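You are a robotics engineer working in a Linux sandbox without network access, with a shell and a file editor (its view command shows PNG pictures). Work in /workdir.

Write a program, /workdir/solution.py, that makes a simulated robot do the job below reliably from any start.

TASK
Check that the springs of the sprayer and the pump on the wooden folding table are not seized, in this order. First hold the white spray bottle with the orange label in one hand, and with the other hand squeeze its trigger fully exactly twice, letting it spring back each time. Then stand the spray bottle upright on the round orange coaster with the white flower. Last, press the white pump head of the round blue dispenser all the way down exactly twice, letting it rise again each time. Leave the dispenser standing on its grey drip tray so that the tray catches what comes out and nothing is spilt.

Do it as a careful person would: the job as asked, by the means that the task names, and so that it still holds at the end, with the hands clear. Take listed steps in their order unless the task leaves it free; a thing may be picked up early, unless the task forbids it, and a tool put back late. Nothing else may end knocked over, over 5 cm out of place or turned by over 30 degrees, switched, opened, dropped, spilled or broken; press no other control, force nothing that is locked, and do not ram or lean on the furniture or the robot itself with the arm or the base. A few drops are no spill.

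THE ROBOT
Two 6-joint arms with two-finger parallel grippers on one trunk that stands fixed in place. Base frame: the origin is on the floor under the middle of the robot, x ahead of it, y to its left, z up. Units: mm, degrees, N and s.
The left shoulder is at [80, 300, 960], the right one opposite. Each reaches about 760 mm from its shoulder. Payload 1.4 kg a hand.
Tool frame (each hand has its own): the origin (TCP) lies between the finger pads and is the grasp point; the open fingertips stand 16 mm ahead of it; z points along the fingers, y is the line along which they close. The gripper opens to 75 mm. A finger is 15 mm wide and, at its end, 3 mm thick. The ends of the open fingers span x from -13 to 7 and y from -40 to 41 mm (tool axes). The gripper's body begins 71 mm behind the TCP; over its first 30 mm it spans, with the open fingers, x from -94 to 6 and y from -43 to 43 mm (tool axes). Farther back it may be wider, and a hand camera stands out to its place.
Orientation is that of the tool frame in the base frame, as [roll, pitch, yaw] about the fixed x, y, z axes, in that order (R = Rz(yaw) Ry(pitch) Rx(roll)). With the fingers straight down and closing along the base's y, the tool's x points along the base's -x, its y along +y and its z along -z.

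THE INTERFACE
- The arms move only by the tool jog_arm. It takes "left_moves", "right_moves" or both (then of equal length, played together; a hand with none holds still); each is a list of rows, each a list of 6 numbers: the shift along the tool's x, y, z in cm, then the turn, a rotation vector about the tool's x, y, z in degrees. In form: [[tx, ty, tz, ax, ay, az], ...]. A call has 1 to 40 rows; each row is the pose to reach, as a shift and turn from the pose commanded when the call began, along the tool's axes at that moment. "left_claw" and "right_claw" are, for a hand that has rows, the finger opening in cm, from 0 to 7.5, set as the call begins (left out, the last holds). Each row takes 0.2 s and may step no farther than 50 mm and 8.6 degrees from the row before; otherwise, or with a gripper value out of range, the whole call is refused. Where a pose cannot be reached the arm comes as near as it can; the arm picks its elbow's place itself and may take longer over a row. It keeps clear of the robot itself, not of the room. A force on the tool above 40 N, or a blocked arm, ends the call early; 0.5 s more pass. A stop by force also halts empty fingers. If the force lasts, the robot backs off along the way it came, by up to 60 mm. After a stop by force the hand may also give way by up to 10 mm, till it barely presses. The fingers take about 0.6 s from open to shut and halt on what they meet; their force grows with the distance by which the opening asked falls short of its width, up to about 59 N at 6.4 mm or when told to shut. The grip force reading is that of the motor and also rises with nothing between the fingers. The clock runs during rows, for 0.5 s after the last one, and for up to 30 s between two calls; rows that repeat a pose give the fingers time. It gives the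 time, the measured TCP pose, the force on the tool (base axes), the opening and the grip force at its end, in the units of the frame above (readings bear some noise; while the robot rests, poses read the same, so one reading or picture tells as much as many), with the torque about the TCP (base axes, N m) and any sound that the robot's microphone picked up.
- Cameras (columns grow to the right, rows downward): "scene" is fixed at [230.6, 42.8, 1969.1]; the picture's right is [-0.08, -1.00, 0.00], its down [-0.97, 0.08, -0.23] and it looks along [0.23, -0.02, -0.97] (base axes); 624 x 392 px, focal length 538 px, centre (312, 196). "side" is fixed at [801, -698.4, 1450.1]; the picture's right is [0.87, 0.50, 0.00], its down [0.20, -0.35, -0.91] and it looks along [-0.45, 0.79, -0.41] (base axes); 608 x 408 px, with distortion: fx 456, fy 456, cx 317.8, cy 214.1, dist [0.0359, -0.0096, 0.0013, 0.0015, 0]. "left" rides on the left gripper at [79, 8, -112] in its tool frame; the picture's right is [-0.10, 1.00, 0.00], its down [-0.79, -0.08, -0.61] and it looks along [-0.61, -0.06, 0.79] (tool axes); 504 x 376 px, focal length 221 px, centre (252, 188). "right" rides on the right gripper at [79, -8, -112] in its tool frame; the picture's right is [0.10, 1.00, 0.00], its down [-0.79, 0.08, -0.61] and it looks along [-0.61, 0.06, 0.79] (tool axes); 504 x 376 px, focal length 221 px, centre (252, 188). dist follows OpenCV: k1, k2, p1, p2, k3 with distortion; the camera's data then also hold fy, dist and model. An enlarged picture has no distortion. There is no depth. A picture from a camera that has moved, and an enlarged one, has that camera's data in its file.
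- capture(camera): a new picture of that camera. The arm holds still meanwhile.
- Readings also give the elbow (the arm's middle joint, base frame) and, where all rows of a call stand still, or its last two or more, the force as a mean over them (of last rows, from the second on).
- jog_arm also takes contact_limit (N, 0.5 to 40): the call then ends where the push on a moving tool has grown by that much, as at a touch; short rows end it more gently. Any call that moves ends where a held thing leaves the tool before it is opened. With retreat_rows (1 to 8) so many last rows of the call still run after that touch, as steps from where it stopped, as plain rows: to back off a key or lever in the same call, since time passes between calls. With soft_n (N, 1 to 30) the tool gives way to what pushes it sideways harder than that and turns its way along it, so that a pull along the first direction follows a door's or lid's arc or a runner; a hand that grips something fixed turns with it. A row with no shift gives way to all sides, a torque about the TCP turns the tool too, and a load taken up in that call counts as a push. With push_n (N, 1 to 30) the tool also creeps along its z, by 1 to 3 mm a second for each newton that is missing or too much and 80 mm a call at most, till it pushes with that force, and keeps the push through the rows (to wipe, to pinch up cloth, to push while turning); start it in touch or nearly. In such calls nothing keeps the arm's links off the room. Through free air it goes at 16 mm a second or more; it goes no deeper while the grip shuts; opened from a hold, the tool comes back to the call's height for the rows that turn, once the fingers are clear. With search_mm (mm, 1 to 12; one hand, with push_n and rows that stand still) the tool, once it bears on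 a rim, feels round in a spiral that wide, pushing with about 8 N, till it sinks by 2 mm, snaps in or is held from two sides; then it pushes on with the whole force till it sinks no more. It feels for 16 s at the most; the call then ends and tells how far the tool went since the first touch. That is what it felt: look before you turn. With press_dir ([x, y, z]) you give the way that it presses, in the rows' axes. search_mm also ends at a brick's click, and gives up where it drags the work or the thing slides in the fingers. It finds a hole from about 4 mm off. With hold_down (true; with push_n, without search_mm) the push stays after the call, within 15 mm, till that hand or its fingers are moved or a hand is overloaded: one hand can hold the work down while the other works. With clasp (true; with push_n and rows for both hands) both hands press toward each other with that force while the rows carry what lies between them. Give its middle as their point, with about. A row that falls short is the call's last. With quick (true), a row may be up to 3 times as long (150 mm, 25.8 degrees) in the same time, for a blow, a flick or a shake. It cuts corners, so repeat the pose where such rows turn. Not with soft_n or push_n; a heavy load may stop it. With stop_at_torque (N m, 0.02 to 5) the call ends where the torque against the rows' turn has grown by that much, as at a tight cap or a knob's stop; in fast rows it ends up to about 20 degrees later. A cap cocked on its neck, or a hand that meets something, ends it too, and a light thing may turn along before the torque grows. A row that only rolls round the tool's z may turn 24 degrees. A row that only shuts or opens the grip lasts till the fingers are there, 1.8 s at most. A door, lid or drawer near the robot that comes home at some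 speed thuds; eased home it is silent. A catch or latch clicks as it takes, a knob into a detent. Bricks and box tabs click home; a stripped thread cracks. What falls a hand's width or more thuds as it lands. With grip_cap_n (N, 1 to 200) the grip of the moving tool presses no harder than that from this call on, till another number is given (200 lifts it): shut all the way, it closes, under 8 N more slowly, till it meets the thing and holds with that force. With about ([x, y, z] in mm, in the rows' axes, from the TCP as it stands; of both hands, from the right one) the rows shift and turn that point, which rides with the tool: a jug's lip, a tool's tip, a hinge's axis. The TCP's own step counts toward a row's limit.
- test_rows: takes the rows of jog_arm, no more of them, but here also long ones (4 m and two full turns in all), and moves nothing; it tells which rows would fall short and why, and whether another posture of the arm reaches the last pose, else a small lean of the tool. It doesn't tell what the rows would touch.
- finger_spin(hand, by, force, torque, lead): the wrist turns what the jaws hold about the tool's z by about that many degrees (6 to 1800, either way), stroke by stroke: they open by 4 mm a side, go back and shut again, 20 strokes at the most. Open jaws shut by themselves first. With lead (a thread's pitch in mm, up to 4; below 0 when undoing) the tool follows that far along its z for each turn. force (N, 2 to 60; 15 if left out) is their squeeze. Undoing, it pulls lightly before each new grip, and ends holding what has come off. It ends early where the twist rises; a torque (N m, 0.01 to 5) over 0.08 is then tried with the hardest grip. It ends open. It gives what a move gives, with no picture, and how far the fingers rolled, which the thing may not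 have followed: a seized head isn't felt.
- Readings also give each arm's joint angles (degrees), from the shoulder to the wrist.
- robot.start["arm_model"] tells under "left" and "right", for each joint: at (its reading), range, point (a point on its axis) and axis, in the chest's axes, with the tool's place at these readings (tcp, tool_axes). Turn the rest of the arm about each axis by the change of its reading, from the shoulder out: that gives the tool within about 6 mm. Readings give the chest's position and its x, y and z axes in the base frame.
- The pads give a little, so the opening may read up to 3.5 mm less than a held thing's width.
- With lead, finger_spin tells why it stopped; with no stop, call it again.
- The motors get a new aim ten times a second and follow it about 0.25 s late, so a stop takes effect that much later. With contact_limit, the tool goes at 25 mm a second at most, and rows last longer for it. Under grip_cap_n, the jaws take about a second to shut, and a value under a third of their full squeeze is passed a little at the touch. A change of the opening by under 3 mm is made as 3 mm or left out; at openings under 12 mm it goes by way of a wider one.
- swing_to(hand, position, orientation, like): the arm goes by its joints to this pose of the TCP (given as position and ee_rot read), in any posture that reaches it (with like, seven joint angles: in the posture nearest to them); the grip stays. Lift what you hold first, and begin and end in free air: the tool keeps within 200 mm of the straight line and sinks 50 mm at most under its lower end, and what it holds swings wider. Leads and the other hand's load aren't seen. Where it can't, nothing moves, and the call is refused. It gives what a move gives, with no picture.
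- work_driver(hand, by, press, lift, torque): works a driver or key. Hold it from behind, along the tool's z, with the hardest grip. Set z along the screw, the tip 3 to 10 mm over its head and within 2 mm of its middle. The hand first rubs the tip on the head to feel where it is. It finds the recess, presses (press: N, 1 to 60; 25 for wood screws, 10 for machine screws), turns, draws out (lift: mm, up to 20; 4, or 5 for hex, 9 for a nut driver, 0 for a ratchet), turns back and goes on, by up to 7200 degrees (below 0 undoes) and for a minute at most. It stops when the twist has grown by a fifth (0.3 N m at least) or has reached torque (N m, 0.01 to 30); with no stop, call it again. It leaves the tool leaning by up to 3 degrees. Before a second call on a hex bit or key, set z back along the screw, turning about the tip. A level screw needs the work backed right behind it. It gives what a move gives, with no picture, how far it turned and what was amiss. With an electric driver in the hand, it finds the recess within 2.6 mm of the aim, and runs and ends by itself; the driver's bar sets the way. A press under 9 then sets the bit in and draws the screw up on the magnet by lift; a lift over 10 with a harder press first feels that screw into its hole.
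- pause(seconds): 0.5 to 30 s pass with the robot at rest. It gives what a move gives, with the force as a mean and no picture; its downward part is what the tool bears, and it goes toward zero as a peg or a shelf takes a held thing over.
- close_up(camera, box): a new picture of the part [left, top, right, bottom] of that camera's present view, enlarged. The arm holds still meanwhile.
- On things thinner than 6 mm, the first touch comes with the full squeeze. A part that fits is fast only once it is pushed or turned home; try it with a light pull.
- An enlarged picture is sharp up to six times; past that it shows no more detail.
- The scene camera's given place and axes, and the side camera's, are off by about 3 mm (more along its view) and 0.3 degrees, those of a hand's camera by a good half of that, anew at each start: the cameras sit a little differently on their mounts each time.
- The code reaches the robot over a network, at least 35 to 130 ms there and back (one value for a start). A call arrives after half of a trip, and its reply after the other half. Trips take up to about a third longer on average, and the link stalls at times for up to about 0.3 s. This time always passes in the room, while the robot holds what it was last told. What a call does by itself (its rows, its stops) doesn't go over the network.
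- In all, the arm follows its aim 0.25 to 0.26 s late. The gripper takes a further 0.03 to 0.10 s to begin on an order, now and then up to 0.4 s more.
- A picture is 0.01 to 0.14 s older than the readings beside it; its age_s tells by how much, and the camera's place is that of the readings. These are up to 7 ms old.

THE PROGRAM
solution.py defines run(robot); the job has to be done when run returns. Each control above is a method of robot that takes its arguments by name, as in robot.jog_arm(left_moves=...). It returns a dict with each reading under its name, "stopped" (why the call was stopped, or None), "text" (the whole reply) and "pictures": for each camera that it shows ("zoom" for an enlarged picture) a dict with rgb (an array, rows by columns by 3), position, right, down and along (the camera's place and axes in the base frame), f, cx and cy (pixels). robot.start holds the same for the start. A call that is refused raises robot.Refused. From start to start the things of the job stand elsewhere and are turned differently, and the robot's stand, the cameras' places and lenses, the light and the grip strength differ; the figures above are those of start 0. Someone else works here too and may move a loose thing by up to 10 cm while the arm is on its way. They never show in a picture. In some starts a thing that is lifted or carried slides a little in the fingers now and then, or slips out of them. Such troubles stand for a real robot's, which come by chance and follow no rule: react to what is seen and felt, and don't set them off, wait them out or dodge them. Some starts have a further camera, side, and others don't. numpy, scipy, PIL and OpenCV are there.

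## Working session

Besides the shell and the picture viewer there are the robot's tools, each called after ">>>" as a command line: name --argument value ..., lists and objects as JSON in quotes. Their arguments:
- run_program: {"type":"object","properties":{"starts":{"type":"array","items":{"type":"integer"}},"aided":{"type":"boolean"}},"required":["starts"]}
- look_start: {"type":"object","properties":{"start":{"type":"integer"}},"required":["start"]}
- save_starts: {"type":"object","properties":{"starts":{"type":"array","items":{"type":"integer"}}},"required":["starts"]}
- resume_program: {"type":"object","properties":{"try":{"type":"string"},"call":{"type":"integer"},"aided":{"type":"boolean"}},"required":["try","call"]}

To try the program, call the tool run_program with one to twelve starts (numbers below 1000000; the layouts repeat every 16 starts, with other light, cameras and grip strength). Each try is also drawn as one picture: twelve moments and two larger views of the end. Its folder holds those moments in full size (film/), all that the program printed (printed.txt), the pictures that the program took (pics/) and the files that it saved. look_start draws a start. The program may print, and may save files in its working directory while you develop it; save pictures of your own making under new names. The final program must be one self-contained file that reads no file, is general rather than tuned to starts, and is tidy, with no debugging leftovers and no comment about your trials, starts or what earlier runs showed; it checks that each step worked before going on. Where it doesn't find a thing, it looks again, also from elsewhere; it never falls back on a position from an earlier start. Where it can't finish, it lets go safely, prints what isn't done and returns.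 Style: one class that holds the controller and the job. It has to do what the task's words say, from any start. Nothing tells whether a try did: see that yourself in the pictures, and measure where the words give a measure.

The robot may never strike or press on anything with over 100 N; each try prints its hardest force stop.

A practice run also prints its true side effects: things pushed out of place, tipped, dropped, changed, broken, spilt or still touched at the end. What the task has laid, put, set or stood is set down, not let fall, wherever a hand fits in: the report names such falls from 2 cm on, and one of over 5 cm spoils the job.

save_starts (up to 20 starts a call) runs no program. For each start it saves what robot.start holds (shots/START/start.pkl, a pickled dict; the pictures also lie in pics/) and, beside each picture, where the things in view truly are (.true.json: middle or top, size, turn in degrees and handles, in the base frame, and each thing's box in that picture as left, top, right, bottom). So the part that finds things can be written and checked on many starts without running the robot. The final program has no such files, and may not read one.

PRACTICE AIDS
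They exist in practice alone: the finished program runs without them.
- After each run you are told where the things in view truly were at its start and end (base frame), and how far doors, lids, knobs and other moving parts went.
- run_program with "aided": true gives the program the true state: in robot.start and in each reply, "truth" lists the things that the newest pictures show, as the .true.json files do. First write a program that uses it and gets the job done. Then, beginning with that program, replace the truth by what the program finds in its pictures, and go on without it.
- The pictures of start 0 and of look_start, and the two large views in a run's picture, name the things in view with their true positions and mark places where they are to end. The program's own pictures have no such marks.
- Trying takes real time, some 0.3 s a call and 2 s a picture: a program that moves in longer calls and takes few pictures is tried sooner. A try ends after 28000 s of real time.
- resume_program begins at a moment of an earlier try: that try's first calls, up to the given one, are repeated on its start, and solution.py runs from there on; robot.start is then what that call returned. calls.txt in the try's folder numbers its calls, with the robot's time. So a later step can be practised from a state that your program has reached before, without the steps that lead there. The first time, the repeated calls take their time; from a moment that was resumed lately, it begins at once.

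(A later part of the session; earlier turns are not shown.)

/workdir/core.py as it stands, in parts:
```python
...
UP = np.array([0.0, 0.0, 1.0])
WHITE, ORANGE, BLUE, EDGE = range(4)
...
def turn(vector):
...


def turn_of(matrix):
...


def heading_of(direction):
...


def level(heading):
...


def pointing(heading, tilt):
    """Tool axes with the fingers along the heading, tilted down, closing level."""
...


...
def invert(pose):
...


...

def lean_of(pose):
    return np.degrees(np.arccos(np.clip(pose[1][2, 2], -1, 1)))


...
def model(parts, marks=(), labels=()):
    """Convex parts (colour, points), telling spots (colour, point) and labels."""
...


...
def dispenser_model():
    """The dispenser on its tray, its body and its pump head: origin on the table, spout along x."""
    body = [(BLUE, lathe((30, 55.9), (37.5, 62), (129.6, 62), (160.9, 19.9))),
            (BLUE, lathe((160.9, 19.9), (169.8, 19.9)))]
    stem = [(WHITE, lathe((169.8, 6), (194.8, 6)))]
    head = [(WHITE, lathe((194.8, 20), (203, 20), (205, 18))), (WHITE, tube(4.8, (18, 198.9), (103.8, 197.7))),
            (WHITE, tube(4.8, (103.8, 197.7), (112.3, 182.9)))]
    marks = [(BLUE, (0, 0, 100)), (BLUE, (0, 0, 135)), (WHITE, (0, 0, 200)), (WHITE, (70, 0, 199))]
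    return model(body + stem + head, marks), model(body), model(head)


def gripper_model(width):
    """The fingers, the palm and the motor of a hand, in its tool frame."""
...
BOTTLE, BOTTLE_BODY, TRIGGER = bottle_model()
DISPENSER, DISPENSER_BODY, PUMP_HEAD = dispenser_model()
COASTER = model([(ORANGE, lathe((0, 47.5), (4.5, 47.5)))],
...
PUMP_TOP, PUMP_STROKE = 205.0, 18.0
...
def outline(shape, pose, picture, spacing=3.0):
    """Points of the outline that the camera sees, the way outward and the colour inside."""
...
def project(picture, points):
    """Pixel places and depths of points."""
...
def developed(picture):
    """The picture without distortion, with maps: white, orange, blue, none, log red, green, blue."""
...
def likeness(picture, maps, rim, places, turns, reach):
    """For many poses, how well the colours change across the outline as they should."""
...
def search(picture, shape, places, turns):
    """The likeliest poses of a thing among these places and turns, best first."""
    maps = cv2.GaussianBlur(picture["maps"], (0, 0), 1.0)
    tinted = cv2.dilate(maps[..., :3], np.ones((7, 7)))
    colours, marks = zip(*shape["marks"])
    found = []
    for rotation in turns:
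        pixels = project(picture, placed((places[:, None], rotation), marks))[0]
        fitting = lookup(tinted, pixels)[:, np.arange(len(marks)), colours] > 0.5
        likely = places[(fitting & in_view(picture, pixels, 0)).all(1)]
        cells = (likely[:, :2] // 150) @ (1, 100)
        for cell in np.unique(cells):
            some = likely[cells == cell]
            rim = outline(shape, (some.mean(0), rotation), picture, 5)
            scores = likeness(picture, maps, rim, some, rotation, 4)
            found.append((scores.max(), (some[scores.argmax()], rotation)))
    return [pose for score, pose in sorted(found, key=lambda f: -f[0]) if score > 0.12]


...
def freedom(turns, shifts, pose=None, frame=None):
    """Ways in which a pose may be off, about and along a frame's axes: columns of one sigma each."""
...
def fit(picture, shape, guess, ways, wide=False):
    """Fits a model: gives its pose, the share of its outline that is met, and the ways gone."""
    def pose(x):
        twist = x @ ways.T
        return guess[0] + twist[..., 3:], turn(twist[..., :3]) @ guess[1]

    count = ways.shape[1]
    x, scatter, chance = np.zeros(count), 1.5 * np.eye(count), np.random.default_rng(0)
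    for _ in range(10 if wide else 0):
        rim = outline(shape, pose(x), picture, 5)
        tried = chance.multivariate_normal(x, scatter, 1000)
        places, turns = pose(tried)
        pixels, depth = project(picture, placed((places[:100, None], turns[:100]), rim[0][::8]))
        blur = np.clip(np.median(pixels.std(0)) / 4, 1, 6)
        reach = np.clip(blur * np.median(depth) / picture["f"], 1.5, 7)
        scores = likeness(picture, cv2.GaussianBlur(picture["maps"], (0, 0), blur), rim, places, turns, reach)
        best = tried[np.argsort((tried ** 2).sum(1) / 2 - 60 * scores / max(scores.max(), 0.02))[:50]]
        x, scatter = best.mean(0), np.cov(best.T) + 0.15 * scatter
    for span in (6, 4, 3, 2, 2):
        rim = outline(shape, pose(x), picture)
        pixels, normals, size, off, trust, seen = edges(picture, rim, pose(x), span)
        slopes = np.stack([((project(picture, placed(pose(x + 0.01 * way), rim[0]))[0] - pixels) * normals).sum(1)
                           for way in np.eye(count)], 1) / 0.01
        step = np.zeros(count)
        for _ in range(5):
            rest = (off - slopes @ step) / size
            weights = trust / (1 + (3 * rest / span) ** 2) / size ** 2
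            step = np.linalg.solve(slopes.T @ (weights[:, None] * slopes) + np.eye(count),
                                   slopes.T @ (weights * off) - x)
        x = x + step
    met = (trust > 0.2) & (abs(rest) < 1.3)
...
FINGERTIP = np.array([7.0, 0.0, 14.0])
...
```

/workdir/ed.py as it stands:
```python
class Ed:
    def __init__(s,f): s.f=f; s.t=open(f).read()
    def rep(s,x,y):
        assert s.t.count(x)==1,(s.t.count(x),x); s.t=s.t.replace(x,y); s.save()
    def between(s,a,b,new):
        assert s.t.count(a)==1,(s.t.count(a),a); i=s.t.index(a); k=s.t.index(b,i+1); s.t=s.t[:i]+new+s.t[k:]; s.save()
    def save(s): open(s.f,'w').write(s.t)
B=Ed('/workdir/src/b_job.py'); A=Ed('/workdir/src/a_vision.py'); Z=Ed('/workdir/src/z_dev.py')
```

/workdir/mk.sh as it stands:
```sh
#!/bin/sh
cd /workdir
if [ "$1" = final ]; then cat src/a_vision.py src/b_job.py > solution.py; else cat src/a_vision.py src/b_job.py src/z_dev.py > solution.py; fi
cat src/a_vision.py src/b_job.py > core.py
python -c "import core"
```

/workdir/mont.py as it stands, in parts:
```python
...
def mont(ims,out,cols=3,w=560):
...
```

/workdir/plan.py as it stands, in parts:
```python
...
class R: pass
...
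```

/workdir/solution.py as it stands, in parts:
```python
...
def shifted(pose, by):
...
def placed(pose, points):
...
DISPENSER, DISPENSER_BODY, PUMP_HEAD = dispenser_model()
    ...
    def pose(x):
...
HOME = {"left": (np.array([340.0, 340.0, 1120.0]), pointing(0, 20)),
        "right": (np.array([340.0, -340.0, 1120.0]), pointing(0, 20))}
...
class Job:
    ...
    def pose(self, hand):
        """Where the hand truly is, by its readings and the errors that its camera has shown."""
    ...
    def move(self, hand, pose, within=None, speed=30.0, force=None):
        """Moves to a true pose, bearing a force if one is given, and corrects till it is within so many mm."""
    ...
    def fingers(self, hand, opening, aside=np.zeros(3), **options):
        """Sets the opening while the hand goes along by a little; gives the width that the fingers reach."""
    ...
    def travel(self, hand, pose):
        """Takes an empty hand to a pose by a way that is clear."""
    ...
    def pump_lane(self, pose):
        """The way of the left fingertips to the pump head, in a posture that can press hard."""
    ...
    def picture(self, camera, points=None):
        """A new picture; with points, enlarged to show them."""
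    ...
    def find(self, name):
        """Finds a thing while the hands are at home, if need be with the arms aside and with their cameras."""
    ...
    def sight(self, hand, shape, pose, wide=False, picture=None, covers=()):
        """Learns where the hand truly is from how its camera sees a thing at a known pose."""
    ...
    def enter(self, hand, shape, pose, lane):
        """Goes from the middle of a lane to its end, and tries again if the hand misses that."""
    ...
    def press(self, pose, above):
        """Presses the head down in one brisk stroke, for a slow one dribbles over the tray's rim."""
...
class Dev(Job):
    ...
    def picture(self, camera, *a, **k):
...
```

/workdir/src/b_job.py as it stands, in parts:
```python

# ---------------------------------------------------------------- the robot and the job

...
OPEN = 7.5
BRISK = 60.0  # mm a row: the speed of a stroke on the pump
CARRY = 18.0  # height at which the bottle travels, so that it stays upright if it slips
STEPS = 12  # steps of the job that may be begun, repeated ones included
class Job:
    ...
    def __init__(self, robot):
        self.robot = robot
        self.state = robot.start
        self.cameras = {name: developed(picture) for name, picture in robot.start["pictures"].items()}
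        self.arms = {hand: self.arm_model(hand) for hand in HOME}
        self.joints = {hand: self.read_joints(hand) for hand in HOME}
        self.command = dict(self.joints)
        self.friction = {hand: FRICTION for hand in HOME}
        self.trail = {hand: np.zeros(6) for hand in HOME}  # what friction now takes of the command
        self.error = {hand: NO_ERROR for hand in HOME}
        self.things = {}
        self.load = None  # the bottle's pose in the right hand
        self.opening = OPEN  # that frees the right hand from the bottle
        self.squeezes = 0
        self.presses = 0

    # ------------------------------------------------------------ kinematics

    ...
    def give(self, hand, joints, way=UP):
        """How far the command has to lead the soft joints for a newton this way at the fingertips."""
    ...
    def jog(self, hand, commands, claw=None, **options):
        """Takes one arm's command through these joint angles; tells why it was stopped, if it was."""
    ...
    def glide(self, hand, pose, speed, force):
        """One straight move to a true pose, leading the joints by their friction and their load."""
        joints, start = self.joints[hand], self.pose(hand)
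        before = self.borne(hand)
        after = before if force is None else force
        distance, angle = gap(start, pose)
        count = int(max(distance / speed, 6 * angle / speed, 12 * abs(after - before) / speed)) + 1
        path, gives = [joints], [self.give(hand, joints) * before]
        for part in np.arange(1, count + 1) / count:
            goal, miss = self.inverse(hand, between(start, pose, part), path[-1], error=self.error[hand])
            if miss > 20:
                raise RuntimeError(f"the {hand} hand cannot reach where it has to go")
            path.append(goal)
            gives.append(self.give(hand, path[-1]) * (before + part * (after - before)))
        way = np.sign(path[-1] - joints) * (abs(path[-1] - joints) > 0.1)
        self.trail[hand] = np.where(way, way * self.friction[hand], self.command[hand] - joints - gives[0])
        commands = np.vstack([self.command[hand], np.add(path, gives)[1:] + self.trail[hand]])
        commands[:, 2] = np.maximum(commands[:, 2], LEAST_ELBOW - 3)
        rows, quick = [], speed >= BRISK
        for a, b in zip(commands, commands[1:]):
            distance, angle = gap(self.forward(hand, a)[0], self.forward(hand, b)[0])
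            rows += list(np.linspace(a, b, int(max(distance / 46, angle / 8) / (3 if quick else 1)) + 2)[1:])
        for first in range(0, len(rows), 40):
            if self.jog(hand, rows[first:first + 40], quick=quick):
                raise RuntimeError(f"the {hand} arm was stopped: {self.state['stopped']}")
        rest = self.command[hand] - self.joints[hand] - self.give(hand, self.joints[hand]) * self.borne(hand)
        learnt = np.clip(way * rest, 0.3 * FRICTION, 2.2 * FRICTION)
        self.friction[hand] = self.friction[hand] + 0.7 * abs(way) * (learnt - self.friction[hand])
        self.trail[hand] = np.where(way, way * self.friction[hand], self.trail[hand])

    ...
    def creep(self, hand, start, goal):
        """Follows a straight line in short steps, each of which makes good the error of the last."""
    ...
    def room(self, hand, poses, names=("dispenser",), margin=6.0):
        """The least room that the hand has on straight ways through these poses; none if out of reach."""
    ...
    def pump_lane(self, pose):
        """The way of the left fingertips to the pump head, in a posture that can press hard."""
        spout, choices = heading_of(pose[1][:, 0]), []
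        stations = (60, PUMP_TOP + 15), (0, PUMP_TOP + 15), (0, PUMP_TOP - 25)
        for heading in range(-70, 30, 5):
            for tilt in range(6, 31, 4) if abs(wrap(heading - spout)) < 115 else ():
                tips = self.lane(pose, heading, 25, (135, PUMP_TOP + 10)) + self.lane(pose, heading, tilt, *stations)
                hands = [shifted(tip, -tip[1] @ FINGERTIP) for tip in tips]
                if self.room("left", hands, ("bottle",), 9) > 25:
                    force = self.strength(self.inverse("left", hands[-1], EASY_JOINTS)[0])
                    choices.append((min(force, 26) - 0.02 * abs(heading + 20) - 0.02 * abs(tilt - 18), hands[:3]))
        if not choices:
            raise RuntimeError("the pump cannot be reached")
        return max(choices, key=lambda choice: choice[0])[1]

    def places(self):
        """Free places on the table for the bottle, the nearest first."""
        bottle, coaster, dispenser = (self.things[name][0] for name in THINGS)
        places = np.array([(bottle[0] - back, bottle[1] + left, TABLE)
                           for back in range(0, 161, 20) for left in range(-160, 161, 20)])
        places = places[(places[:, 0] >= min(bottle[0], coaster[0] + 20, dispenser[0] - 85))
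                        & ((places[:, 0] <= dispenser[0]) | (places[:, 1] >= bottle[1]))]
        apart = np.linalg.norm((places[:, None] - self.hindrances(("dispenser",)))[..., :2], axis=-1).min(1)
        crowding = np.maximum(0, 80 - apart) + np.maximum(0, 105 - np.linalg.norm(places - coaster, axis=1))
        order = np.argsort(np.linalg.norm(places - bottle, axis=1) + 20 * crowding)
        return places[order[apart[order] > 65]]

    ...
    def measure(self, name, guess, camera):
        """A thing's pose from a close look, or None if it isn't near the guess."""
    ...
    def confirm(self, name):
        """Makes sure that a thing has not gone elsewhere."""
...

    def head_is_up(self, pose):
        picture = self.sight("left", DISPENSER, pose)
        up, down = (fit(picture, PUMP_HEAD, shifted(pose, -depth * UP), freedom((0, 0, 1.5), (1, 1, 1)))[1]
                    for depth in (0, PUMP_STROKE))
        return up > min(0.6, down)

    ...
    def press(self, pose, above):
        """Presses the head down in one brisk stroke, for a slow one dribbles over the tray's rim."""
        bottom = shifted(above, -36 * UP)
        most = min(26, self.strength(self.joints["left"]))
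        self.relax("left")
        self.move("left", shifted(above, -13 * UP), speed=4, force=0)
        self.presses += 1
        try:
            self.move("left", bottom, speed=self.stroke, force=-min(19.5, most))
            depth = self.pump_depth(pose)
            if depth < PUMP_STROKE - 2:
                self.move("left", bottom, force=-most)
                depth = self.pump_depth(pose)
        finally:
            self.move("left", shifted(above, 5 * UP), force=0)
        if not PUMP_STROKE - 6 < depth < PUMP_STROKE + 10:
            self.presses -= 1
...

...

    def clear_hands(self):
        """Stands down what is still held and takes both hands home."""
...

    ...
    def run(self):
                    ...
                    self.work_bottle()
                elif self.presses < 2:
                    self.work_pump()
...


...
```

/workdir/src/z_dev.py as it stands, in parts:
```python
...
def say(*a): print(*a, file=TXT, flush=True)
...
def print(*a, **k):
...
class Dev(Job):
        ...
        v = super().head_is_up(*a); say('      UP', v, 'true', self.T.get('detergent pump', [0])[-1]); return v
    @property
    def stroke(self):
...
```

```bash
cd /workdir && cat runs/017_start0/printed.txt | head -3; cat > exp2.py <<'E'

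def myrun(j):
    h = 'left'
    for hand in HOME:
        j.move(hand, shifted(j.pose(hand), (-10, 0, 110)), speed=40); j.move(hand, HOME[hand], speed=45)
    j.find('bottle'); j.find('dispenser'); pose = j.things['dispenser']
    lane = j.pump_lane(pose); j.fingers(h, 0); j.travel(h, lane[0]); j.sight(h, DISPENSER, pose, wide=True)
    for speed in (59, 6, 40, 12, 25, 59, 6):
        j.move(h, lane[1], speed=15); j.sight(h, DISPENSER, pose); j.enter(h, DISPENSER, pose, lane)
        Dev.stroke = speed; j.press(pose, lane[2]); j.move(h, lane[1], speed=15); j.robot.pause(seconds=2)
        j.picture('scene', placed(pose, [(60, -70, 0), (170, 70, 0)]))
Dev.run = myrun
E
./mk.sh; cat exp2.py >> solution.py
```

```text
(no output)
```

>>> run_program --starts '[2,7,13]' --aided true

```text
start 2: the program ran to its end; ended at 167 s after 117 calls; force stops 0; side effects: spilled 11 ml or g; something was spilt; picture: runs/024_start2/film.png
truly, at the start (base frame, mm): stain spray middle [637.0, -140.0, 1015.0], turned 51.0 degrees; stain spray trigger middle [614.0, -168.0, 1105.0], turned to -0.0 degrees (shut 0.0, open 20.0); orange felt coaster with transfer middle [627.0, -390.0, 882.0], turned 11.0 degrees; detergent pump middle [670.0, 101.0, 1076.0], slid to -0.0 (shut 0.0, open 18.0); stain kit drawer middle [697.0, 360.0, 750.0], slid to 0.0 (shut 0.0, open 336.0); detergent dispenser middle [670.0, 124.0, 980.0], turned 0.0 degrees; odds and ends tray middle [670.0, 99.0, 895.0], turned 90.0 degrees; blue washcloth middle [593.0, -602.0, 883.0], its own corners [[486.0, -505.0, 883.0], [494.0, -703.0, 883.0], [693.0, -695.0, 884.0], [685.0, -498.0, 884.0]], 100% lying open; kitchen scale tare button middle [764.0, -361.0, 899.0], slid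 to -0.0 (shut 0.0, open 2.0); stain brush middle [770.0, 264.0, 897.0], turned -80.0 degrees; sponge middle [770.0, 394.0, 896.0]; sock drawer middle [697.0, -80.0, 750.0], slid to -0.0 (shut 0.0, open 336.0); spare pacs drawer middle [697.0, -520.0, 750.0], slid to 0.0 (shut 0.0, open 336.0)
truly, at the end (base frame, mm): stain spray middle [637.0, -140.0, 1015.0], turned 51.0 degrees; stain spray trigger middle [614.0, -168.0, 1105.0], turned to -0.0 degrees (shut 0.0, open 20.0); orange felt coaster with transfer middle [627.0, -390.0, 882.0], turned 11.0 degrees; detergent pump middle [670.0, 101.0, 1076.0], slid to -0.0 (shut 0.0, open 18.0); detergent dispenser middle [670.0, 124.0, 980.0], turned 0.0 degrees; odds and ends tray middle [670.0, 99.0, 895.0], turned 90.0 degrees; stain brush middle [770.0, 264.0, 897.0], turned -80.0 degrees; sponge middle [770.0, 394.0, 896.0]; brass door key middle [885.0, 345.0, 881.0], turned -70.0 degrees; blue washcloth middle [593.0, -602.0, 883.0], its own corners [[486.0, -505.0, 883.0], [494.0, -703.0, 883.0], [693.0, -695.0, 884.0], [685.0, -498.0, 884.0]], 100% lying open
truly, parts that move: stain spray trigger turns from 0 (shut) to 20 (open) degrees: -0 at the start, -0 to -0 on the way, -0 at the end; detergent pump slides from 0 (shut) to 18 (open) mm: -0 at the start, -0 to 18 on the way, -0 at the end; stain kit drawer slides from 0 (shut) to 336 (open) mm: 0 at the start, 0 to 0 on the way, 0 at the end; kitchen scale tare button slides from 0 (shut) to 2 (open) mm: -0 at the start, -0 to -0 on the way, -0 at the end; sock drawer slides from 0 (shut) to 336 (open) mm: -0 at the start, -0 to -0 on the way, -0 at the end; spare pacs drawer slides from 0 (shut) to 336 (open) mm: 0 at the start, 0 to 0 on the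 way, 0 at the end

start 7: the program ran to its end; ended at 155 s after 117 calls; force stops 0; side effects: none; picture: runs/024_start7/film.png
truly, at the start (base frame, mm): stain spray middle [508.0, -79.0, 1015.0], turned 3.0 degrees; stain spray trigger middle [471.0, -81.0, 1105.0], turned to -0.0 degrees (shut 0.0, open 20.0); orange felt coaster with transfer middle [444.0, -324.0, 882.0], turned -112.0 degrees; detergent pump middle [537.0, 177.0, 1076.0], slid to -0.0 (shut 0.0, open 18.0); odds and ends tray middle [537.0, 175.0, 895.0], turned 90.0 degrees; detergent dispenser middle [537.0, 200.0, 980.0], turned 0.0 degrees; kitchen scale tare button middle [631.0, -285.0, 899.0], slid to -0.0 (shut 0.0, open 2.0); stain kit drawer middle [597.0, 360.0, 750.0], slid to 0.0 (shut 0.0, open 336.0); stain brush middle [637.0, 340.0, 897.0], turned -80.0 degrees; blue washcloth middle [493.0, -602.0, 883.0], its own corners [[386.0, -505.0, 883.0], [394.0, -703.0, 883.0], [593.0, -695.0, 884.0], [585.0, -498.0, 884.0]], 100% lying open; sponge middle [637.0, 470.0, 896.0]; spare pacs drawer middle [597.0, -520.0, 750.0], slid to 0.0 (shut 0.0, open 336.0); sock drawer middle [597.0, -80.0, 750.0], slid to -0.0 (shut 0.0, open 336.0); kitchen scale middle [717.0, -230.0, 889.0], turned -90.0 degrees
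truly, at the end (base frame, mm): stain spray middle [508.0, -79.0, 1015.0], turned 3.0 degrees; stain spray trigger middle [471.0, -81.0, 1105.0], turned to -0.0 degrees (shut 0.0, open 20.0); orange felt coaster with transfer middle [444.0, -324.0, 882.0], turned -112.0 degrees; detergent pump middle [537.0, 177.0, 1076.0], slid to -0.0 (shut 0.0, open 18.0); detergent dispenser middle [537.0, 200.0, 980.0], turned 0.0 degrees; odds and ends tray middle [537.0, 175.0, 895.0], turned 90.0 degrees; stain brush middle [637.0, 340.0, 897.0], turned -80.0 degrees; sponge middle [637.0, 470.0, 896.0]; kitchen scale tare button middle [631.0, -285.0, 899.0], slid to -0.0 (shut 0.0, open 2.0); blue washcloth middle [493.0, -602.0, 883.0], its own corners [[386.0, -505.0, 883.0], [394.0, -703.0, 883.0], [593.0, -695.0, 884.0], [585.0, -498.0, 884.0]], 100% lying open; brass door key middle [785.0, 345.0, 881.0], turned -70.0 degrees; stain kit drawer middle [597.0, 360.0, 750.0], slid to 0.0 (shut 0.0, open 336.0); dosing cup middle [747.0, 510.0, 910.0], turned -90.0 degrees
truly, parts that move: stain spray trigger turns from 0 (shut) to 20 (open) degrees: -0 at the start, -0 to -0 on the way, -0 at the end; detergent pump slides from 0 (shut) to 18 (open) mm: -0 at the start, -0 to 18 on the way, -0 at the end; kitchen scale tare button slides from 0 (shut) to 2 (open) mm: -0 at the start, -0 to -0 on the way, -0 at the end; stain kit drawer slides from 0 (shut) to 336 (open) mm: 0 at the start, 0 to 0 on the way, 0 at the end; spare pacs drawer slides from 0 (shut) to 336 (open) mm: 0 at the start, 0 to 0 on the way, 0 at the end; sock drawer slides from 0 (shut) to 336 (open) mm: -0 at the start, -0 to -0 on the way, -0 at the end

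start 13: the program ran to its end; ended at 168 s after 131 calls; force stops 0; side effects: spilled 7 ml or g; picture: runs/024_start13/film.png
truly, at the start (base frame, mm): stain spray middle [654.0, -33.0, 1015.0], turned 23.0 degrees; stain spray trigger middle [620.0, -47.0, 1105.0], turned to -0.0 degrees (shut 0.0, open 20.0); orange felt coaster with transfer middle [520.0, -262.0, 882.0], turned -52.0 degrees; detergent pump middle [670.0, 149.0, 1076.0], slid to -0.0 (shut 0.0, open 18.0); detergent dispenser middle [670.0, 172.0, 980.0], turned 0.0 degrees; odds and ends tray middle [670.0, 147.0, 895.0], turned 90.0 degrees; stain kit drawer middle [697.0, 360.0, 750.0], slid to 0.0 (shut 0.0, open 336.0); blue washcloth middle [593.0, -602.0, 883.0], its own corners [[486.0, -505.0, 883.0], [494.0, -703.0, 883.0], [693.0, -695.0, 884.0], [685.0, -498.0, 884.0]], 100% lying open; kitchen scale tare button middle [764.0, -313.0, 899.0], slid to -0.0 (shut 0.0, open 2.0); stain brush middle [770.0, 312.0, 897.0], turned -80.0 degrees; spare pacs drawer middle [697.0, -520.0, 750.0], slid to 0.0 (shut 0.0, open 336.0); sock drawer middle [697.0, -80.0, 750.0], slid to -0.0 (shut 0.0, open 336.0); sponge middle [770.0, 442.0, 896.0]
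truly, at the end (base frame, mm): stain spray middle [654.0, -33.0, 1015.0], turned 23.0 degrees; stain spray trigger middle [620.0, -47.0, 1105.0], turned to -0.0 degrees (shut 0.0, open 20.0); orange felt coaster with transfer middle [520.0, -262.0, 882.0], turned -52.0 degrees; detergent pump middle [670.0, 149.0, 1076.0], slid to -0.0 (shut 0.0, open 18.0); detergent dispenser middle [670.0, 172.0, 980.0], turned 0.0 degrees; odds and ends tray middle [670.0, 147.0, 895.0], turned 90.0 degrees; stain brush middle [770.0, 312.0, 897.0], turned -80.0 degrees; sponge middle [770.0, 442.0, 896.0]; brass door key middle [885.0, 345.0, 881.0], turned -70.0 degrees; dosing cup middle [880.0, 482.0, 910.0], turned -90.0 degrees; blue washcloth middle [593.0, -602.0, 883.0], its own corners [[486.0, -505.0, 883.0], [494.0, -703.0, 883.0], [693.0, -695.0, 884.0], [685.0, -498.0, 884.0]], 100% lying open
truly, parts that move: stain spray trigger turns from 0 (shut) to 20 (open) degrees: -0 at the start, -0 to -0 on the way, -0 at the end; detergent pump slides from 0 (shut) to 18 (open) mm: -0 at the start, -0 to 18 on the way, -0 at the end; stain kit drawer slides from 0 (shut) to 336 (open) mm: 0 at the start, 0 to 0 on the way, 0 at the end; kitchen scale tare button slides from 0 (shut) to 2 (open) mm: -0 at the start, -0 to -0 on the way, -0 at the end; spare pacs drawer slides from 0 (shut) to 336 (open) mm: 0 at the start, 0 to 0 on the way, 0 at the end; sock drawer slides from 0 (shut) to 336 (open) mm: -0 at the start, -0 to -0 on the way, -0 at the end
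```

```bash
cd /workdir && python pud2.py 8 024; python - <<'E'
import glob,pickle,os
for d in sorted(glob.glob('runs/024*')):
    M=pickle.load(open(d+'/moves.pkl','rb'))
    print(d[5:],[len(x['rows']) for x in M if x['who'].startswith(('press'))])
E
```

```text
024_start13 [679, 1074, 1239, 1795, 2118, 2409, 3401, 3400] []
024_start2 [742, 1317, 2091, 2913, 3274, 3587, 2, 3] []
024_start7 [1398, 1416, 1425, 1434, 1442, 1448, 1441, 1428] []
024_start13 [4, 8, 1, 9, 4, 38, 1, 9, 4, 6, 1, 9, 3, 20, 1, 9, 3, 10, 1, 9, 3, 8, 1, 9, 4, 39, 1, 9]
024_start2 [3, 5, 8, 4, 40, 8, 4, 7, 8, 4, 20, 8, 4, 10, 8, 4, 8, 8, 4, 40, 8]
024_start7 [4, 6, 8, 3, 38, 8, 3, 6, 8, 3, 20, 8, 4, 10, 8, 4, 6, 8, 3, 39, 8]
```

View /workdir/pics/a.png

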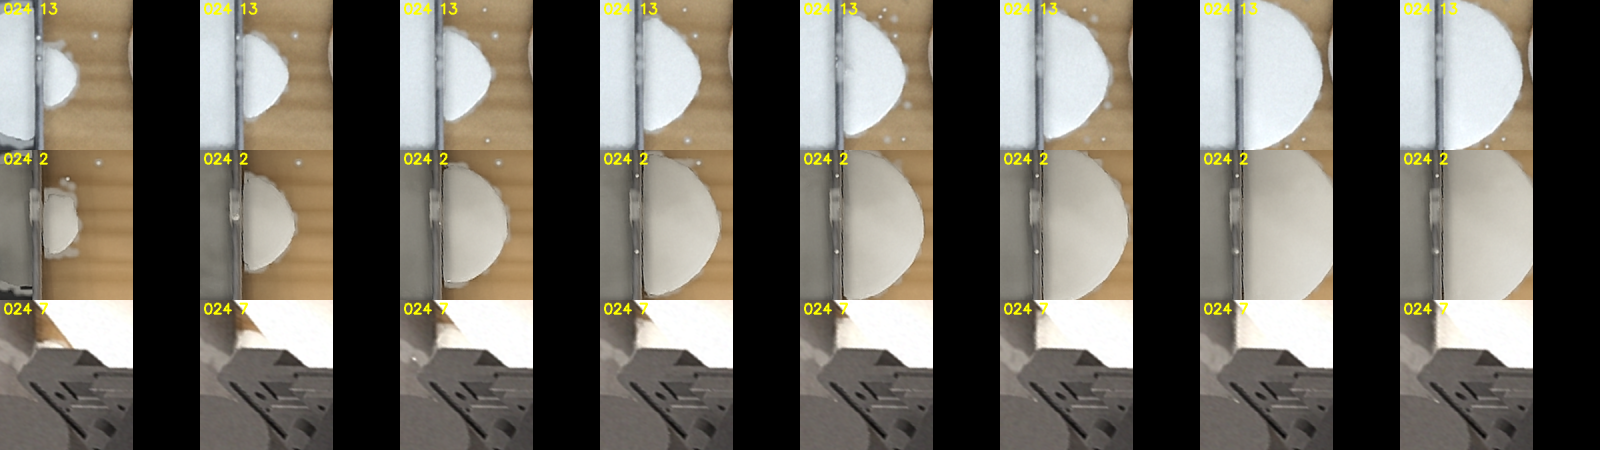

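```bash
cd /workdir && cat > ln.py <<'E'
import glob,pickle,sys,numpy as np
from core import *
from rp import at
np.set_printoptions(precision=1,suppress=True,linewidth=200)
for d in sorted(sum((glob.glob('runs/'+a+'*') for a in sys.argv[1:]),[])):
    L=pickle.load(open(d+'/log.pkl','rb')); M=pickle.load(open(d+'/moves.pkl','rb'))
    E=[(i,e) for i,e in enumerate(L) if 'pump_depth' in e['tag']]
    if not E: continue
    P0=np.array([e for e in L if 'detergent pump' in e['T']][0]['T']['detergent pump'][:3])
    S=[m for m in M if m['who'].startswith('press') and m['F'][2]>8]
    e=E[0][1]; R=e['poses']['left'][1]
    print(d[5:],'head',round(heading_of(R[:,2])),'J',e['joints']['left'],'pump shift',[(np.array(e['T']['detergent pump'][:2])-P0[:2]).astype(int).tolist() for _,e in E][:4],'F',[np.round(m['F']).astype(int).tolist() for m in S][:2],
      'tip',[placed(invert(e['things']['dispenser']),placed(e['poses']['left'],FINGERTIP))[:2].round().tolist() for _,e in E][:2])
E
python ln.py 023 024; cat rp.py
```

```text
023_start17 head -56 J [  2.1  31.8  64.   29.1  42.5 -27.5] pump shift [[0, 0], [0, 0]] F [[1, 1, 20], [-1, 0, 20]] tip [[-1.0, -8.0], [-0.0, -9.0]]
023_start18 head -55 J [ 5.2 41.3 62.1  4.5 43.1 -7.7] pump shift [[0, 0], [0, 0]] F [[-2, 1, 19], [0, 0, 18]] tip [[1.0, -7.0], [-1.0, -7.0]]
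023_start22 head -55 J [  4.   18.8  84.8  19.9  45.5 -22.4] pump shift [[0, 0], [0, 0]] F [[0, 1, 20], [-2, 0, 17]] tip [[-2.0, -5.0], [-5.0, 0.0]]
023_start24 head -40 J [-3.9 45.2 58.8 -4.7 46.2 -8.1] pump shift [[0, -3], [0, 0]] F [[-2, 0, 16], [1, 0, 15]] tip [[7.0, -5.0], [0.0, -4.0]]
023_start32 head -50 J [ -3.3  12.9  93.5  10.5  42.4 -14.6] pump shift [[0, 0], [0, 0]] F [[0, 2, 18], [-2, -2, 19]] tip [[-1.0, -8.0], [1.0, -6.0]]
023_start35 head -60 J [  2.2  32.2  66.4  23.   35.2 -26.9] pump shift [[0, 0], [0, 0]] F [[0, -1, 18], [1, 0, 18]] tip [[-4.0, -6.0], [-1.0, -6.0]]
023_start39 head -45 J [ -0.   11.2  96.   15.2  48.8 -20.9] pump shift [[0, 0], [0, 0]] F [[0, 0, 18], [2, 0, 19]] tip [[-2.0, 1.0], [-5.0, -0.0]]
023_start42 head -50 J [ -1.1  20.8  82.   21.9  44.8 -21.9] pump shift [[0, 0], [0, 0]] F [[-1, -1, 17], [0, 0, 19]] tip [[-2.0, -5.0], [-1.0, -5.0]]
023_start44 head -60 J [  3.1  25.1  78.6  17.7  37.3 -26.3] pump shift [[0, 0], [0, 0]] F [[-1, 1, 19], [-2, 0, 18]] tip [[-0.0, -7.0], [1.0, -10.0]]
023_start46 head -55 J [  4.3  22.2  79.7  22.2  44.5 -22.5] pump shift [[0, 0], [0, 0]] F [[1, 0, 18], [1, 0, 19]] tip [[-1.0, -3.0], [-2.0, -4.0]]
024_start13 head -50 J [  2.1  38.3  62.9  10.8  46.2 -16.8] pump shift [[0, 0], [0, 0], [0, 0], [0, 0]] F [[3, 0, 20], [0, 0, 21]] tip [[-1.0, -5.0], [2.0, -3.0]]
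024_start2 head 20 J [ 26.7  41.1  58.6  11.8 136.3  15.5] pump shift [[0, 0], [0, 0], [0, 0], [0, 0]] F [[-3, 2, 16], [3, -1, 20]] tip [[0.0, -5.0], [1.0, -4.0]]
024_start7 head -44 J [ -0.4   8.4 102.7   7.   48.3 -17.9] pump shift [[0, 0], [0, 0], [0, 0], [0, 0]] F [[2, 0, 18], [0, 1, 16]] tip [[-3.0, -1.0], [-2.0, -2.0]]
from plan import *
def at(run,i,s=None):
    L=pickle.load(open(f'runs/{run}/log.pkl','rb')); e=L[i]
    j=job(int(run.split('start')[1])%16); j.things=dict(e['things']); j.load=e['load']; j.joints=dict(e['joints']); j.command=dict(e['joints']); j.error=dict(e['error']); return j,L
```

```bash
cd /workdir && cat > pud4.py <<'E'
import pickle,glob,sys,re,numpy as np,cv2
from core import *
from mont import mont
ims=[]
for d in sorted(sum((glob.glob('runs/'+a+'*') for a in sys.argv[1:]),[]),key=lambda s:int(s.split('start')[1])%16):
    L=pickle.load(open(d+'/log.pkl','rb')); e=[e for e in L if e['cam'] in('scene','side')][-1]; p=e['pic']; M=pickle.load(open(d+'/moves.pkl','rb'))
    if 'dispenser' not in e['things'] or not any(x['who'].startswith('press') for x in M): continue
    D=e['things']['dispenser']
    U,V=np.meshgrid(np.arange(30,170,.4),np.arange(70,-70,-.4))
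    px=project(p,placed(D,np.stack([U,V,0*U],-1)))[0].astype('f4')
    m=cv2.remap(p['rgb'],px,None,cv2.INTER_CUBIC); f=m.astype(float)+5; k=np.log(f[...,0]/f[...,2]); wood=np.median(k[:,-20:])
    A=round(((k<wood*.4)&(U>117)&(abs(V)<45)&(f[...,1]>np.median(f[:,-20:,1]))).sum()*.16)
    n=int(d.split('start')[1])
    cv2.putText(m,f'L{n%16} {d[5:8]} {A}',(5,30),0,1.1,(255,0,0),3); ims.append(m)
mont(ims,'pics/a.png',9,170)
E
python pud4.py 020 021 023
```

```text
(no output)
```

View /workdir/pics/a.png

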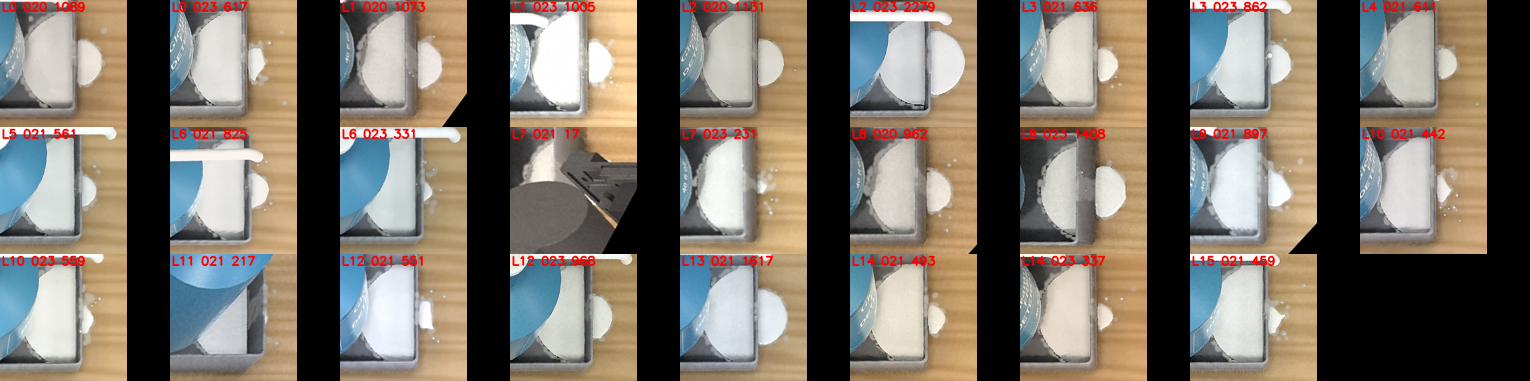

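```bash
cd /workdir && python - <<'E'
import json,glob
for t in json.load(open(sorted(glob.glob('shots/0/pics/*scene*.true.json'))[0])):
    if isinstance(t,dict) and any(k in t['name'] for k in('deterg','odds')): print({k:v for k,v in t.items() if k not in('box',)})
E
cat > dr.py <<'E'
import glob,pickle,sys,numpy as np
from core import *
from mont import mont
np.set_printoptions(precision=2,suppress=True,linewidth=200)
TRAY=model([(EDGE,np.array([(x,y,z) for x in(-65,115) for y in(-60,60) for z in(0,30.)]))])
ims=[]
for d in sorted(sum((glob.glob('runs/'+a+'*') for a in sys.argv[1:]),[])):
    L=pickle.load(open(d+'/log.pkl','rb')); first=None; print(d)
    for i,e in enumerate(L):
        if e['cam']!='scene' or not e['tag'].startswith('myrun'): continue
        p=developed(e['pic']); D=e['things']['dispenser']
        p['covers']=[(gripper_model(0),e['poses']['left'])]
        a,m,_=fit(p,DISPENSER,first[0] if first else D,freedom((0,0,3),(6,6,0)),True)
        p['covers'].append((DISPENSER,a))
        b,n,_=fit(p,TRAY,first[1] if first else D,freedom((0,0,1),(4,4,0)),False)
        first=first or (a,b)
        print('  ',i,'disp',(a[0]-first[0][0])[:2],'%.1f'%turn_of(a[1]@first[0][1].T)[2],'%.2f'%m,'tray',(b[0]-first[1][0])[:2],'%.1f'%turn_of(b[1]@first[1][1].T)[2],'%.2f'%n)
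        if i in(8,13): ims.append(e['pic']['rgb'])
mont(ims,'pics/a.png',4,400)
E
python dr.py 022
```

```text
runs/022_start0
   8 disp [0. 0.] 0.0 0.82 tray [0. 0.] 0.0 0.81
   9 disp [-0.    0.07] -0.0 0.82 tray [ 0.06 -0.03] 0.2 0.81
   10 disp [0.   0.12] -0.0 0.83 tray [ 0.25 -0.11] 0.6 0.80
   11 disp [-0.01  0.32] -0.0 0.83 tray [0.24 0.01] 0.5 0.83
   12 disp [0.11 5.15] 0.2 0.82 tray [-0.01  1.62] -0.2 0.77
   13 disp [ 0.01 14.32] 0.3 0.82 tray [-0.03  1.65] -0.4 0.72
   23 disp [ 0.02 14.73] 0.3 0.74 tray [0.01 1.96] -0.5 0.79
runs/022_start12
   8 disp [0. 0.] 0.0 0.83 tray [0. 0.] 0.0 0.80
   9 disp [0.   0.01] -0.0 0.84 tray [-0.02 -2.76] 0.1 0.95
   10 disp [-0.05  0.26] -0.1 0.84 tray [0.   0.26] -0.1 0.81
   11 disp [-0.05  0.4 ] -0.1 0.84 tray [0.01 0.34] -0.1 0.81
   12 disp [0.01 9.4 ] 1.2 0.82 tray [-0.05  0.95] -0.1 0.80
   13 disp [-0.05 15.09] -0.3 0.83 tray [-0.09  1.32] -0.3 0.90
   25 disp [-0.03 15.3 ] -0.3 0.75 tray [0.17 1.27] 0.5 0.76
runs/022_start7
   8 disp [0. 0.] 0.0 0.71 tray [0. 0.] 0.0 0.52
   9 disp [0.01 0.08] -0.0 0.72 tray [0.46 1.57] -0.4 0.53
   10 disp [0.01 0.1 ] -0.0 0.73 tray [0.65 1.81] -0.5 0.60
   11 disp [0.41 2.35] -0.9 0.71 tray [0.27 0.27] -0.0 0.54
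   12 disp [0.7  3.78] -1.4 0.66 tray [1.16 1.76] -0.9 0.59
   13 disp [-0.72 12.77] -0.9 0.61 tray [1.27 3.52] -0.1 0.53
runs/022_start9
   8 disp [0. 0.] 0.0 0.85 tray [0. 0.] 0.0 0.76
   9 disp [-0.03  0.12] 0.0 0.84 tray [-0.01  0.02] -0.0 0.76
   10 disp [-0.04  0.11] 0.0 0.85 tray [-0.03  0.07] -0.0 0.76
   11 disp [-0.05  0.18] -0.0 0.85 tray [-0.04  0.26] -0.0 0.78
   12 disp [-0.19  7.56] -0.9 0.83 tray [-0.12  0.39] -0.0 0.80
   13 disp [ 0.01 13.38] -1.5 0.85 tray [-0.08  0.61] -0.2 0.82
   23 disp [ 0.17 13.51] -1.6 0.80 tray [0.64 0.23] -0.3 0.78
```

View /workdir/pics/a.png

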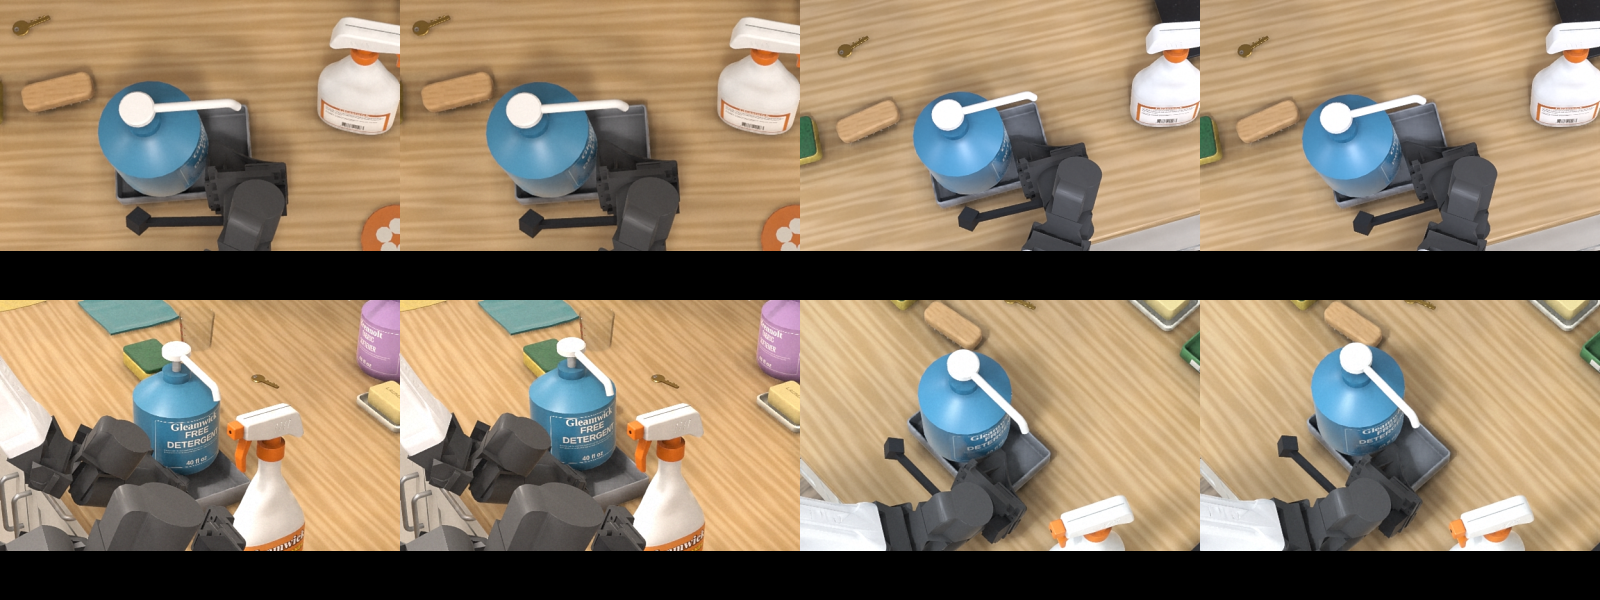

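```bash
cd /workdir && python - <<'E'
from ed import *
# plain rows again
B.rep('''        rows, quick = [], speed >= BRISK
''','''        rows = []
''')
B.rep('''int(max(distance / 46, angle / 8) / (3 if quick else 1)) + 2''','''int(max(distance / 46, angle / 8)) + 2''')
B.rep('''rows[first:first + 40], quick=quick)''','''rows[first:first + 40])''')
B.rep('''BRISK = 60.0  # mm a row: the speed of a stroke on the pump
''','''')'''[:0]) 
B.rep('''speed=self.stroke, force''','''speed=30, force''')
B.rep('''"""Presses the head down in one brisk stroke, for a slow one dribbles over the tray's rim."""''','''"""Presses the head down, sees that it is at the bottom and lets it rise."""''')
Z.between('    @property','    def clear_hands','')
A.rep('''    return model(body + stem + head, marks), model(body), model(head)''','''    tray = [(EDGE, np.array([(x, y, z) for x in (-65, 115) for y in (-60, 60) for z in (0.0, 30.0)]))]
    return model(body + stem + head, marks), model(body), model(head), model(body + stem + head + tray)''')
A.rep('''"""The dispenser on its tray, its body and its pump head: origin on the table, spout along x."""''','''"""The dispenser, its body, its head, and all with the tray: origin on the table, spout along x."""''')
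A.rep('DISPENSER, DISPENSER_BODY, PUMP_HEAD = ','DISPENSER, DISPENSER_BODY, PUMP_HEAD, DISPENSER_ON_TRAY = ')
A.rep('''        rim = outline(shape, pose(x), picture, 5)
        tried =''','''        rim = outline(shape, pose(x), picture, 5)
        if len(rim[0]) < 8:
            return guess, 0.0, 0 * x
        tried =''')
A.rep('''        rim = outline(shape, pose(x), picture)
        pixels, normals''','''        rim = outline(shape, pose(x), picture)
        if len(rim[0]) < 8:
            return guess, 0.0, 0 * x
        pixels, normals''')
A.rep('''            scores = likeness(picture, maps, rim, some, rotation, 4)
''','''            scores = likeness(picture, maps, rim, some, rotation, 4) if len(rim[0]) else np.zeros(1)
''')
A.between('def lean_of','# ------------','')
B.rep('''        self.presses = 0
''','''        self.presses = 0
        self.eased = False  # whether the spout has been brought clear of the tray's rim
''')
B.rep('''    def places(self):''','''    def foot_lane(self, pose):
        """The way of the left fingers, turned flat, to the dispenser's foot below the spout; or None."""
        for tilt in (32, 28, 24):
            axes = pointing(heading_of(pose[1][:, 0]) + 90, tilt) @ turn([0, 0, 90])
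            rise = np.tan(np.radians(tilt))
            tips = (20, -150, 120), (76, -62, 48 + 62 * rise), (73, 16, 45 - 16 * rise)
            lane = [(placed(pose, tip) - axes @ FINGERTIP, axes) for tip in tips]
            if self.room("left", lane, ("bottle",), 5) > 10:
                return lane
        return None

    def places(self):''')
B.rep('''    def head_is_up(self, pose):''','''    def slide_dispenser(self, pose):
        """Leans on the dispenser harder and harder, and watches that it slides straight along the rims."""
        camera, seen = next(((name, found) for name in ("scene", "side") if name in self.cameras
                             for found in [self.measure("dispenser", pose, name)] if found), (None, None))
        if seen is None:
            raise RuntimeError("the dispenser is hidden")
        start, command = invert(seen), self.command["left"]
        lead = self.give("left", self.joints["left"], -pose[1][:, 0])
        self.eased = True
        for force in np.arange(3, 9, 0.25):
            self.jog("left", np.linspace(self.command["left"], command + force * lead, 4)[1:])
            seen = self.measure("dispenser", seen, camera)
            self.note(force, seen and placed(start, seen[0]))
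            if seen is None or (abs(placed(start, seen[0])[:2]) > (8, 0.4)).any():
                break
        self.jog("left", np.linspace(self.command["left"], command, 6)[1:])

    def ease_back(self):
        """The spout ends above the tray's rim: slides the dispenser a little back so that it is over the tray."""
        pose = self.things["dispenser"]
        lane = self.foot_lane(pose)
        if lane is None:
            self.eased = True
            return
        self.error["left"] = np.r_[self.error["left"][:6], 0, 0, 0]
        self.fingers("left", 0)
        self.travel("left", lane[0])
        self.confirm("dispenser")
        self.sight("left", DISPENSER_ON_TRAY, pose, wide=True)
        self.move("left", lane[1], speed=15)
        self.sight("left", DISPENSER_ON_TRAY, pose)
        self.enter("left", DISPENSER_ON_TRAY, pose, lane)
        self.creep("left", lane[2], shifted(lane[2], -8 * pose[1][:, 0]))
        self.picture("left")
        self.slide_dispenser(pose)
        self.creep("left", shifted(lane[2], 3 * UP), lane[1])
        self.move("left", lane[0])

    def head_is_up(self, pose):''')
B.rep('''                elif self.presses < 2:''','''                elif not self.eased:
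                    self.ease_back()
                elif self.presses < 2:''')
B.rep('''        spout, choices = heading_of(pose[1][:, 0]), []
''','''        spout, choices = heading_of(pose[1][:, 0]), []
        spot = shifted(pose, -3 * level(spout))
''')
B.rep('''tips = self.lane(pose, heading, 25, (135, PUMP_TOP + 10)) + self.lane(pose, heading, tilt, *stations)''','''tips = self.lane(spot, heading, 25, (135, PUMP_TOP + 10)) + self.lane(spot, heading, tilt, *stations)''')
Z.rep('''    def clear_hands(self):''','''    def note(self, force, gone):
        say('   PUSH', force, None if gone is None else np.round(gone[:2], 2).tolist())
    def clear_hands(self):''')
E
grep -n "BRISK" src/*.py; ./mk.sh; cat t8.py | head -20; cat plan.py | head -30
```

```text
from plan import *
import sys
def plan(j):
    pose=j.things['bottle']; txt=''; res=[]
    def grasp(lane,*a):
        j.joints['right']=j.inverse('right',lane[2],EASY_JOINTS)[0]; j.load=chain(invert(j.pose('right')),j.things['bottle'])
    j.grasp=grasp; j.carry=lambda p,*a:res.append(p); j.set_down=lambda g:j.things.update(bottle=g)
    l=j.body_lane(pose,7,20); heading = min((wrap(heading_of(pose[1][:, 1]) + side) for side in (0, 180)), key=lambda a: abs(a - 20)); neck=j.neck_lane(pose,heading)
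    if l is None and j.can_lift(neck,2,10):
        j.turn_bottle(neck); g=j.things['bottle']; txt+='turn %.0f %s'%(wrap(heading_of(g[1][:,0])-heading_of(pose[1][:,0])),(g[0]-pose[0])[:2].round()); pose=g; l=j.body_lane(g,7,20)
    l=l or j.body_lane(pose,.5,3)
    if l is None: raise RuntimeError('unreachable')
    grasp(l); txt+=' body %.0f'%j.heading('right')
    h=j.present_bottle(); txt+=' present %d %s'%(h+90,(res[-1][0]-pose[0])[:2].round())
    c=j.things['coaster']; g=j.upright(c[0]+20*UP,heading_of(c[0]-j.arms['right']['points'][0]))
    r=j.room('right',[chain(p,invert(j.load)) for p in (res[-1],g)],margin=2); txt+=' carry room %.0f'%r
    if r<10: raise RuntimeError('carry')
    j.things['bottle']=g; return txt
if __name__=='__main__':
  for s in range(16):
from core import *; import pickle,time
from t1 import truth
class R: pass
def job(s):
    r=R(); r.start=pickle.load(open(f'shots/{s}/start.pkl','rb')); j=Job(r); T=truth(s)
    P=lambda n,y=None:(np.r_[T[n]['centre'][:2],880.],turn((T[n]['yaw'] if y is None else y)*UP))
    j.things=dict(bottle=P('stain spray'),dispenser=P('detergent dispenser',-90))
    try: j.things['coaster']=P('orange felt coaster with transfer')
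    except KeyError: j.things['coaster']=(np.array([450,-320,880.]),np.eye(3))
    return j
if __name__=='__main__':
  for s in range(16):
    j=job(s); t=time.time(); l=j.body_lane(j.things['bottle'])
    print(s,[j.things[n][0][:2].tolist() for n in THINGS],round(heading_of(j.things['bottle'][1][:,0])),l and (round(heading_of(l[0][1][:,2])),round(np.degrees(np.arcsin(l[0][1][2,2])))),round(time.time()-t,2))
```

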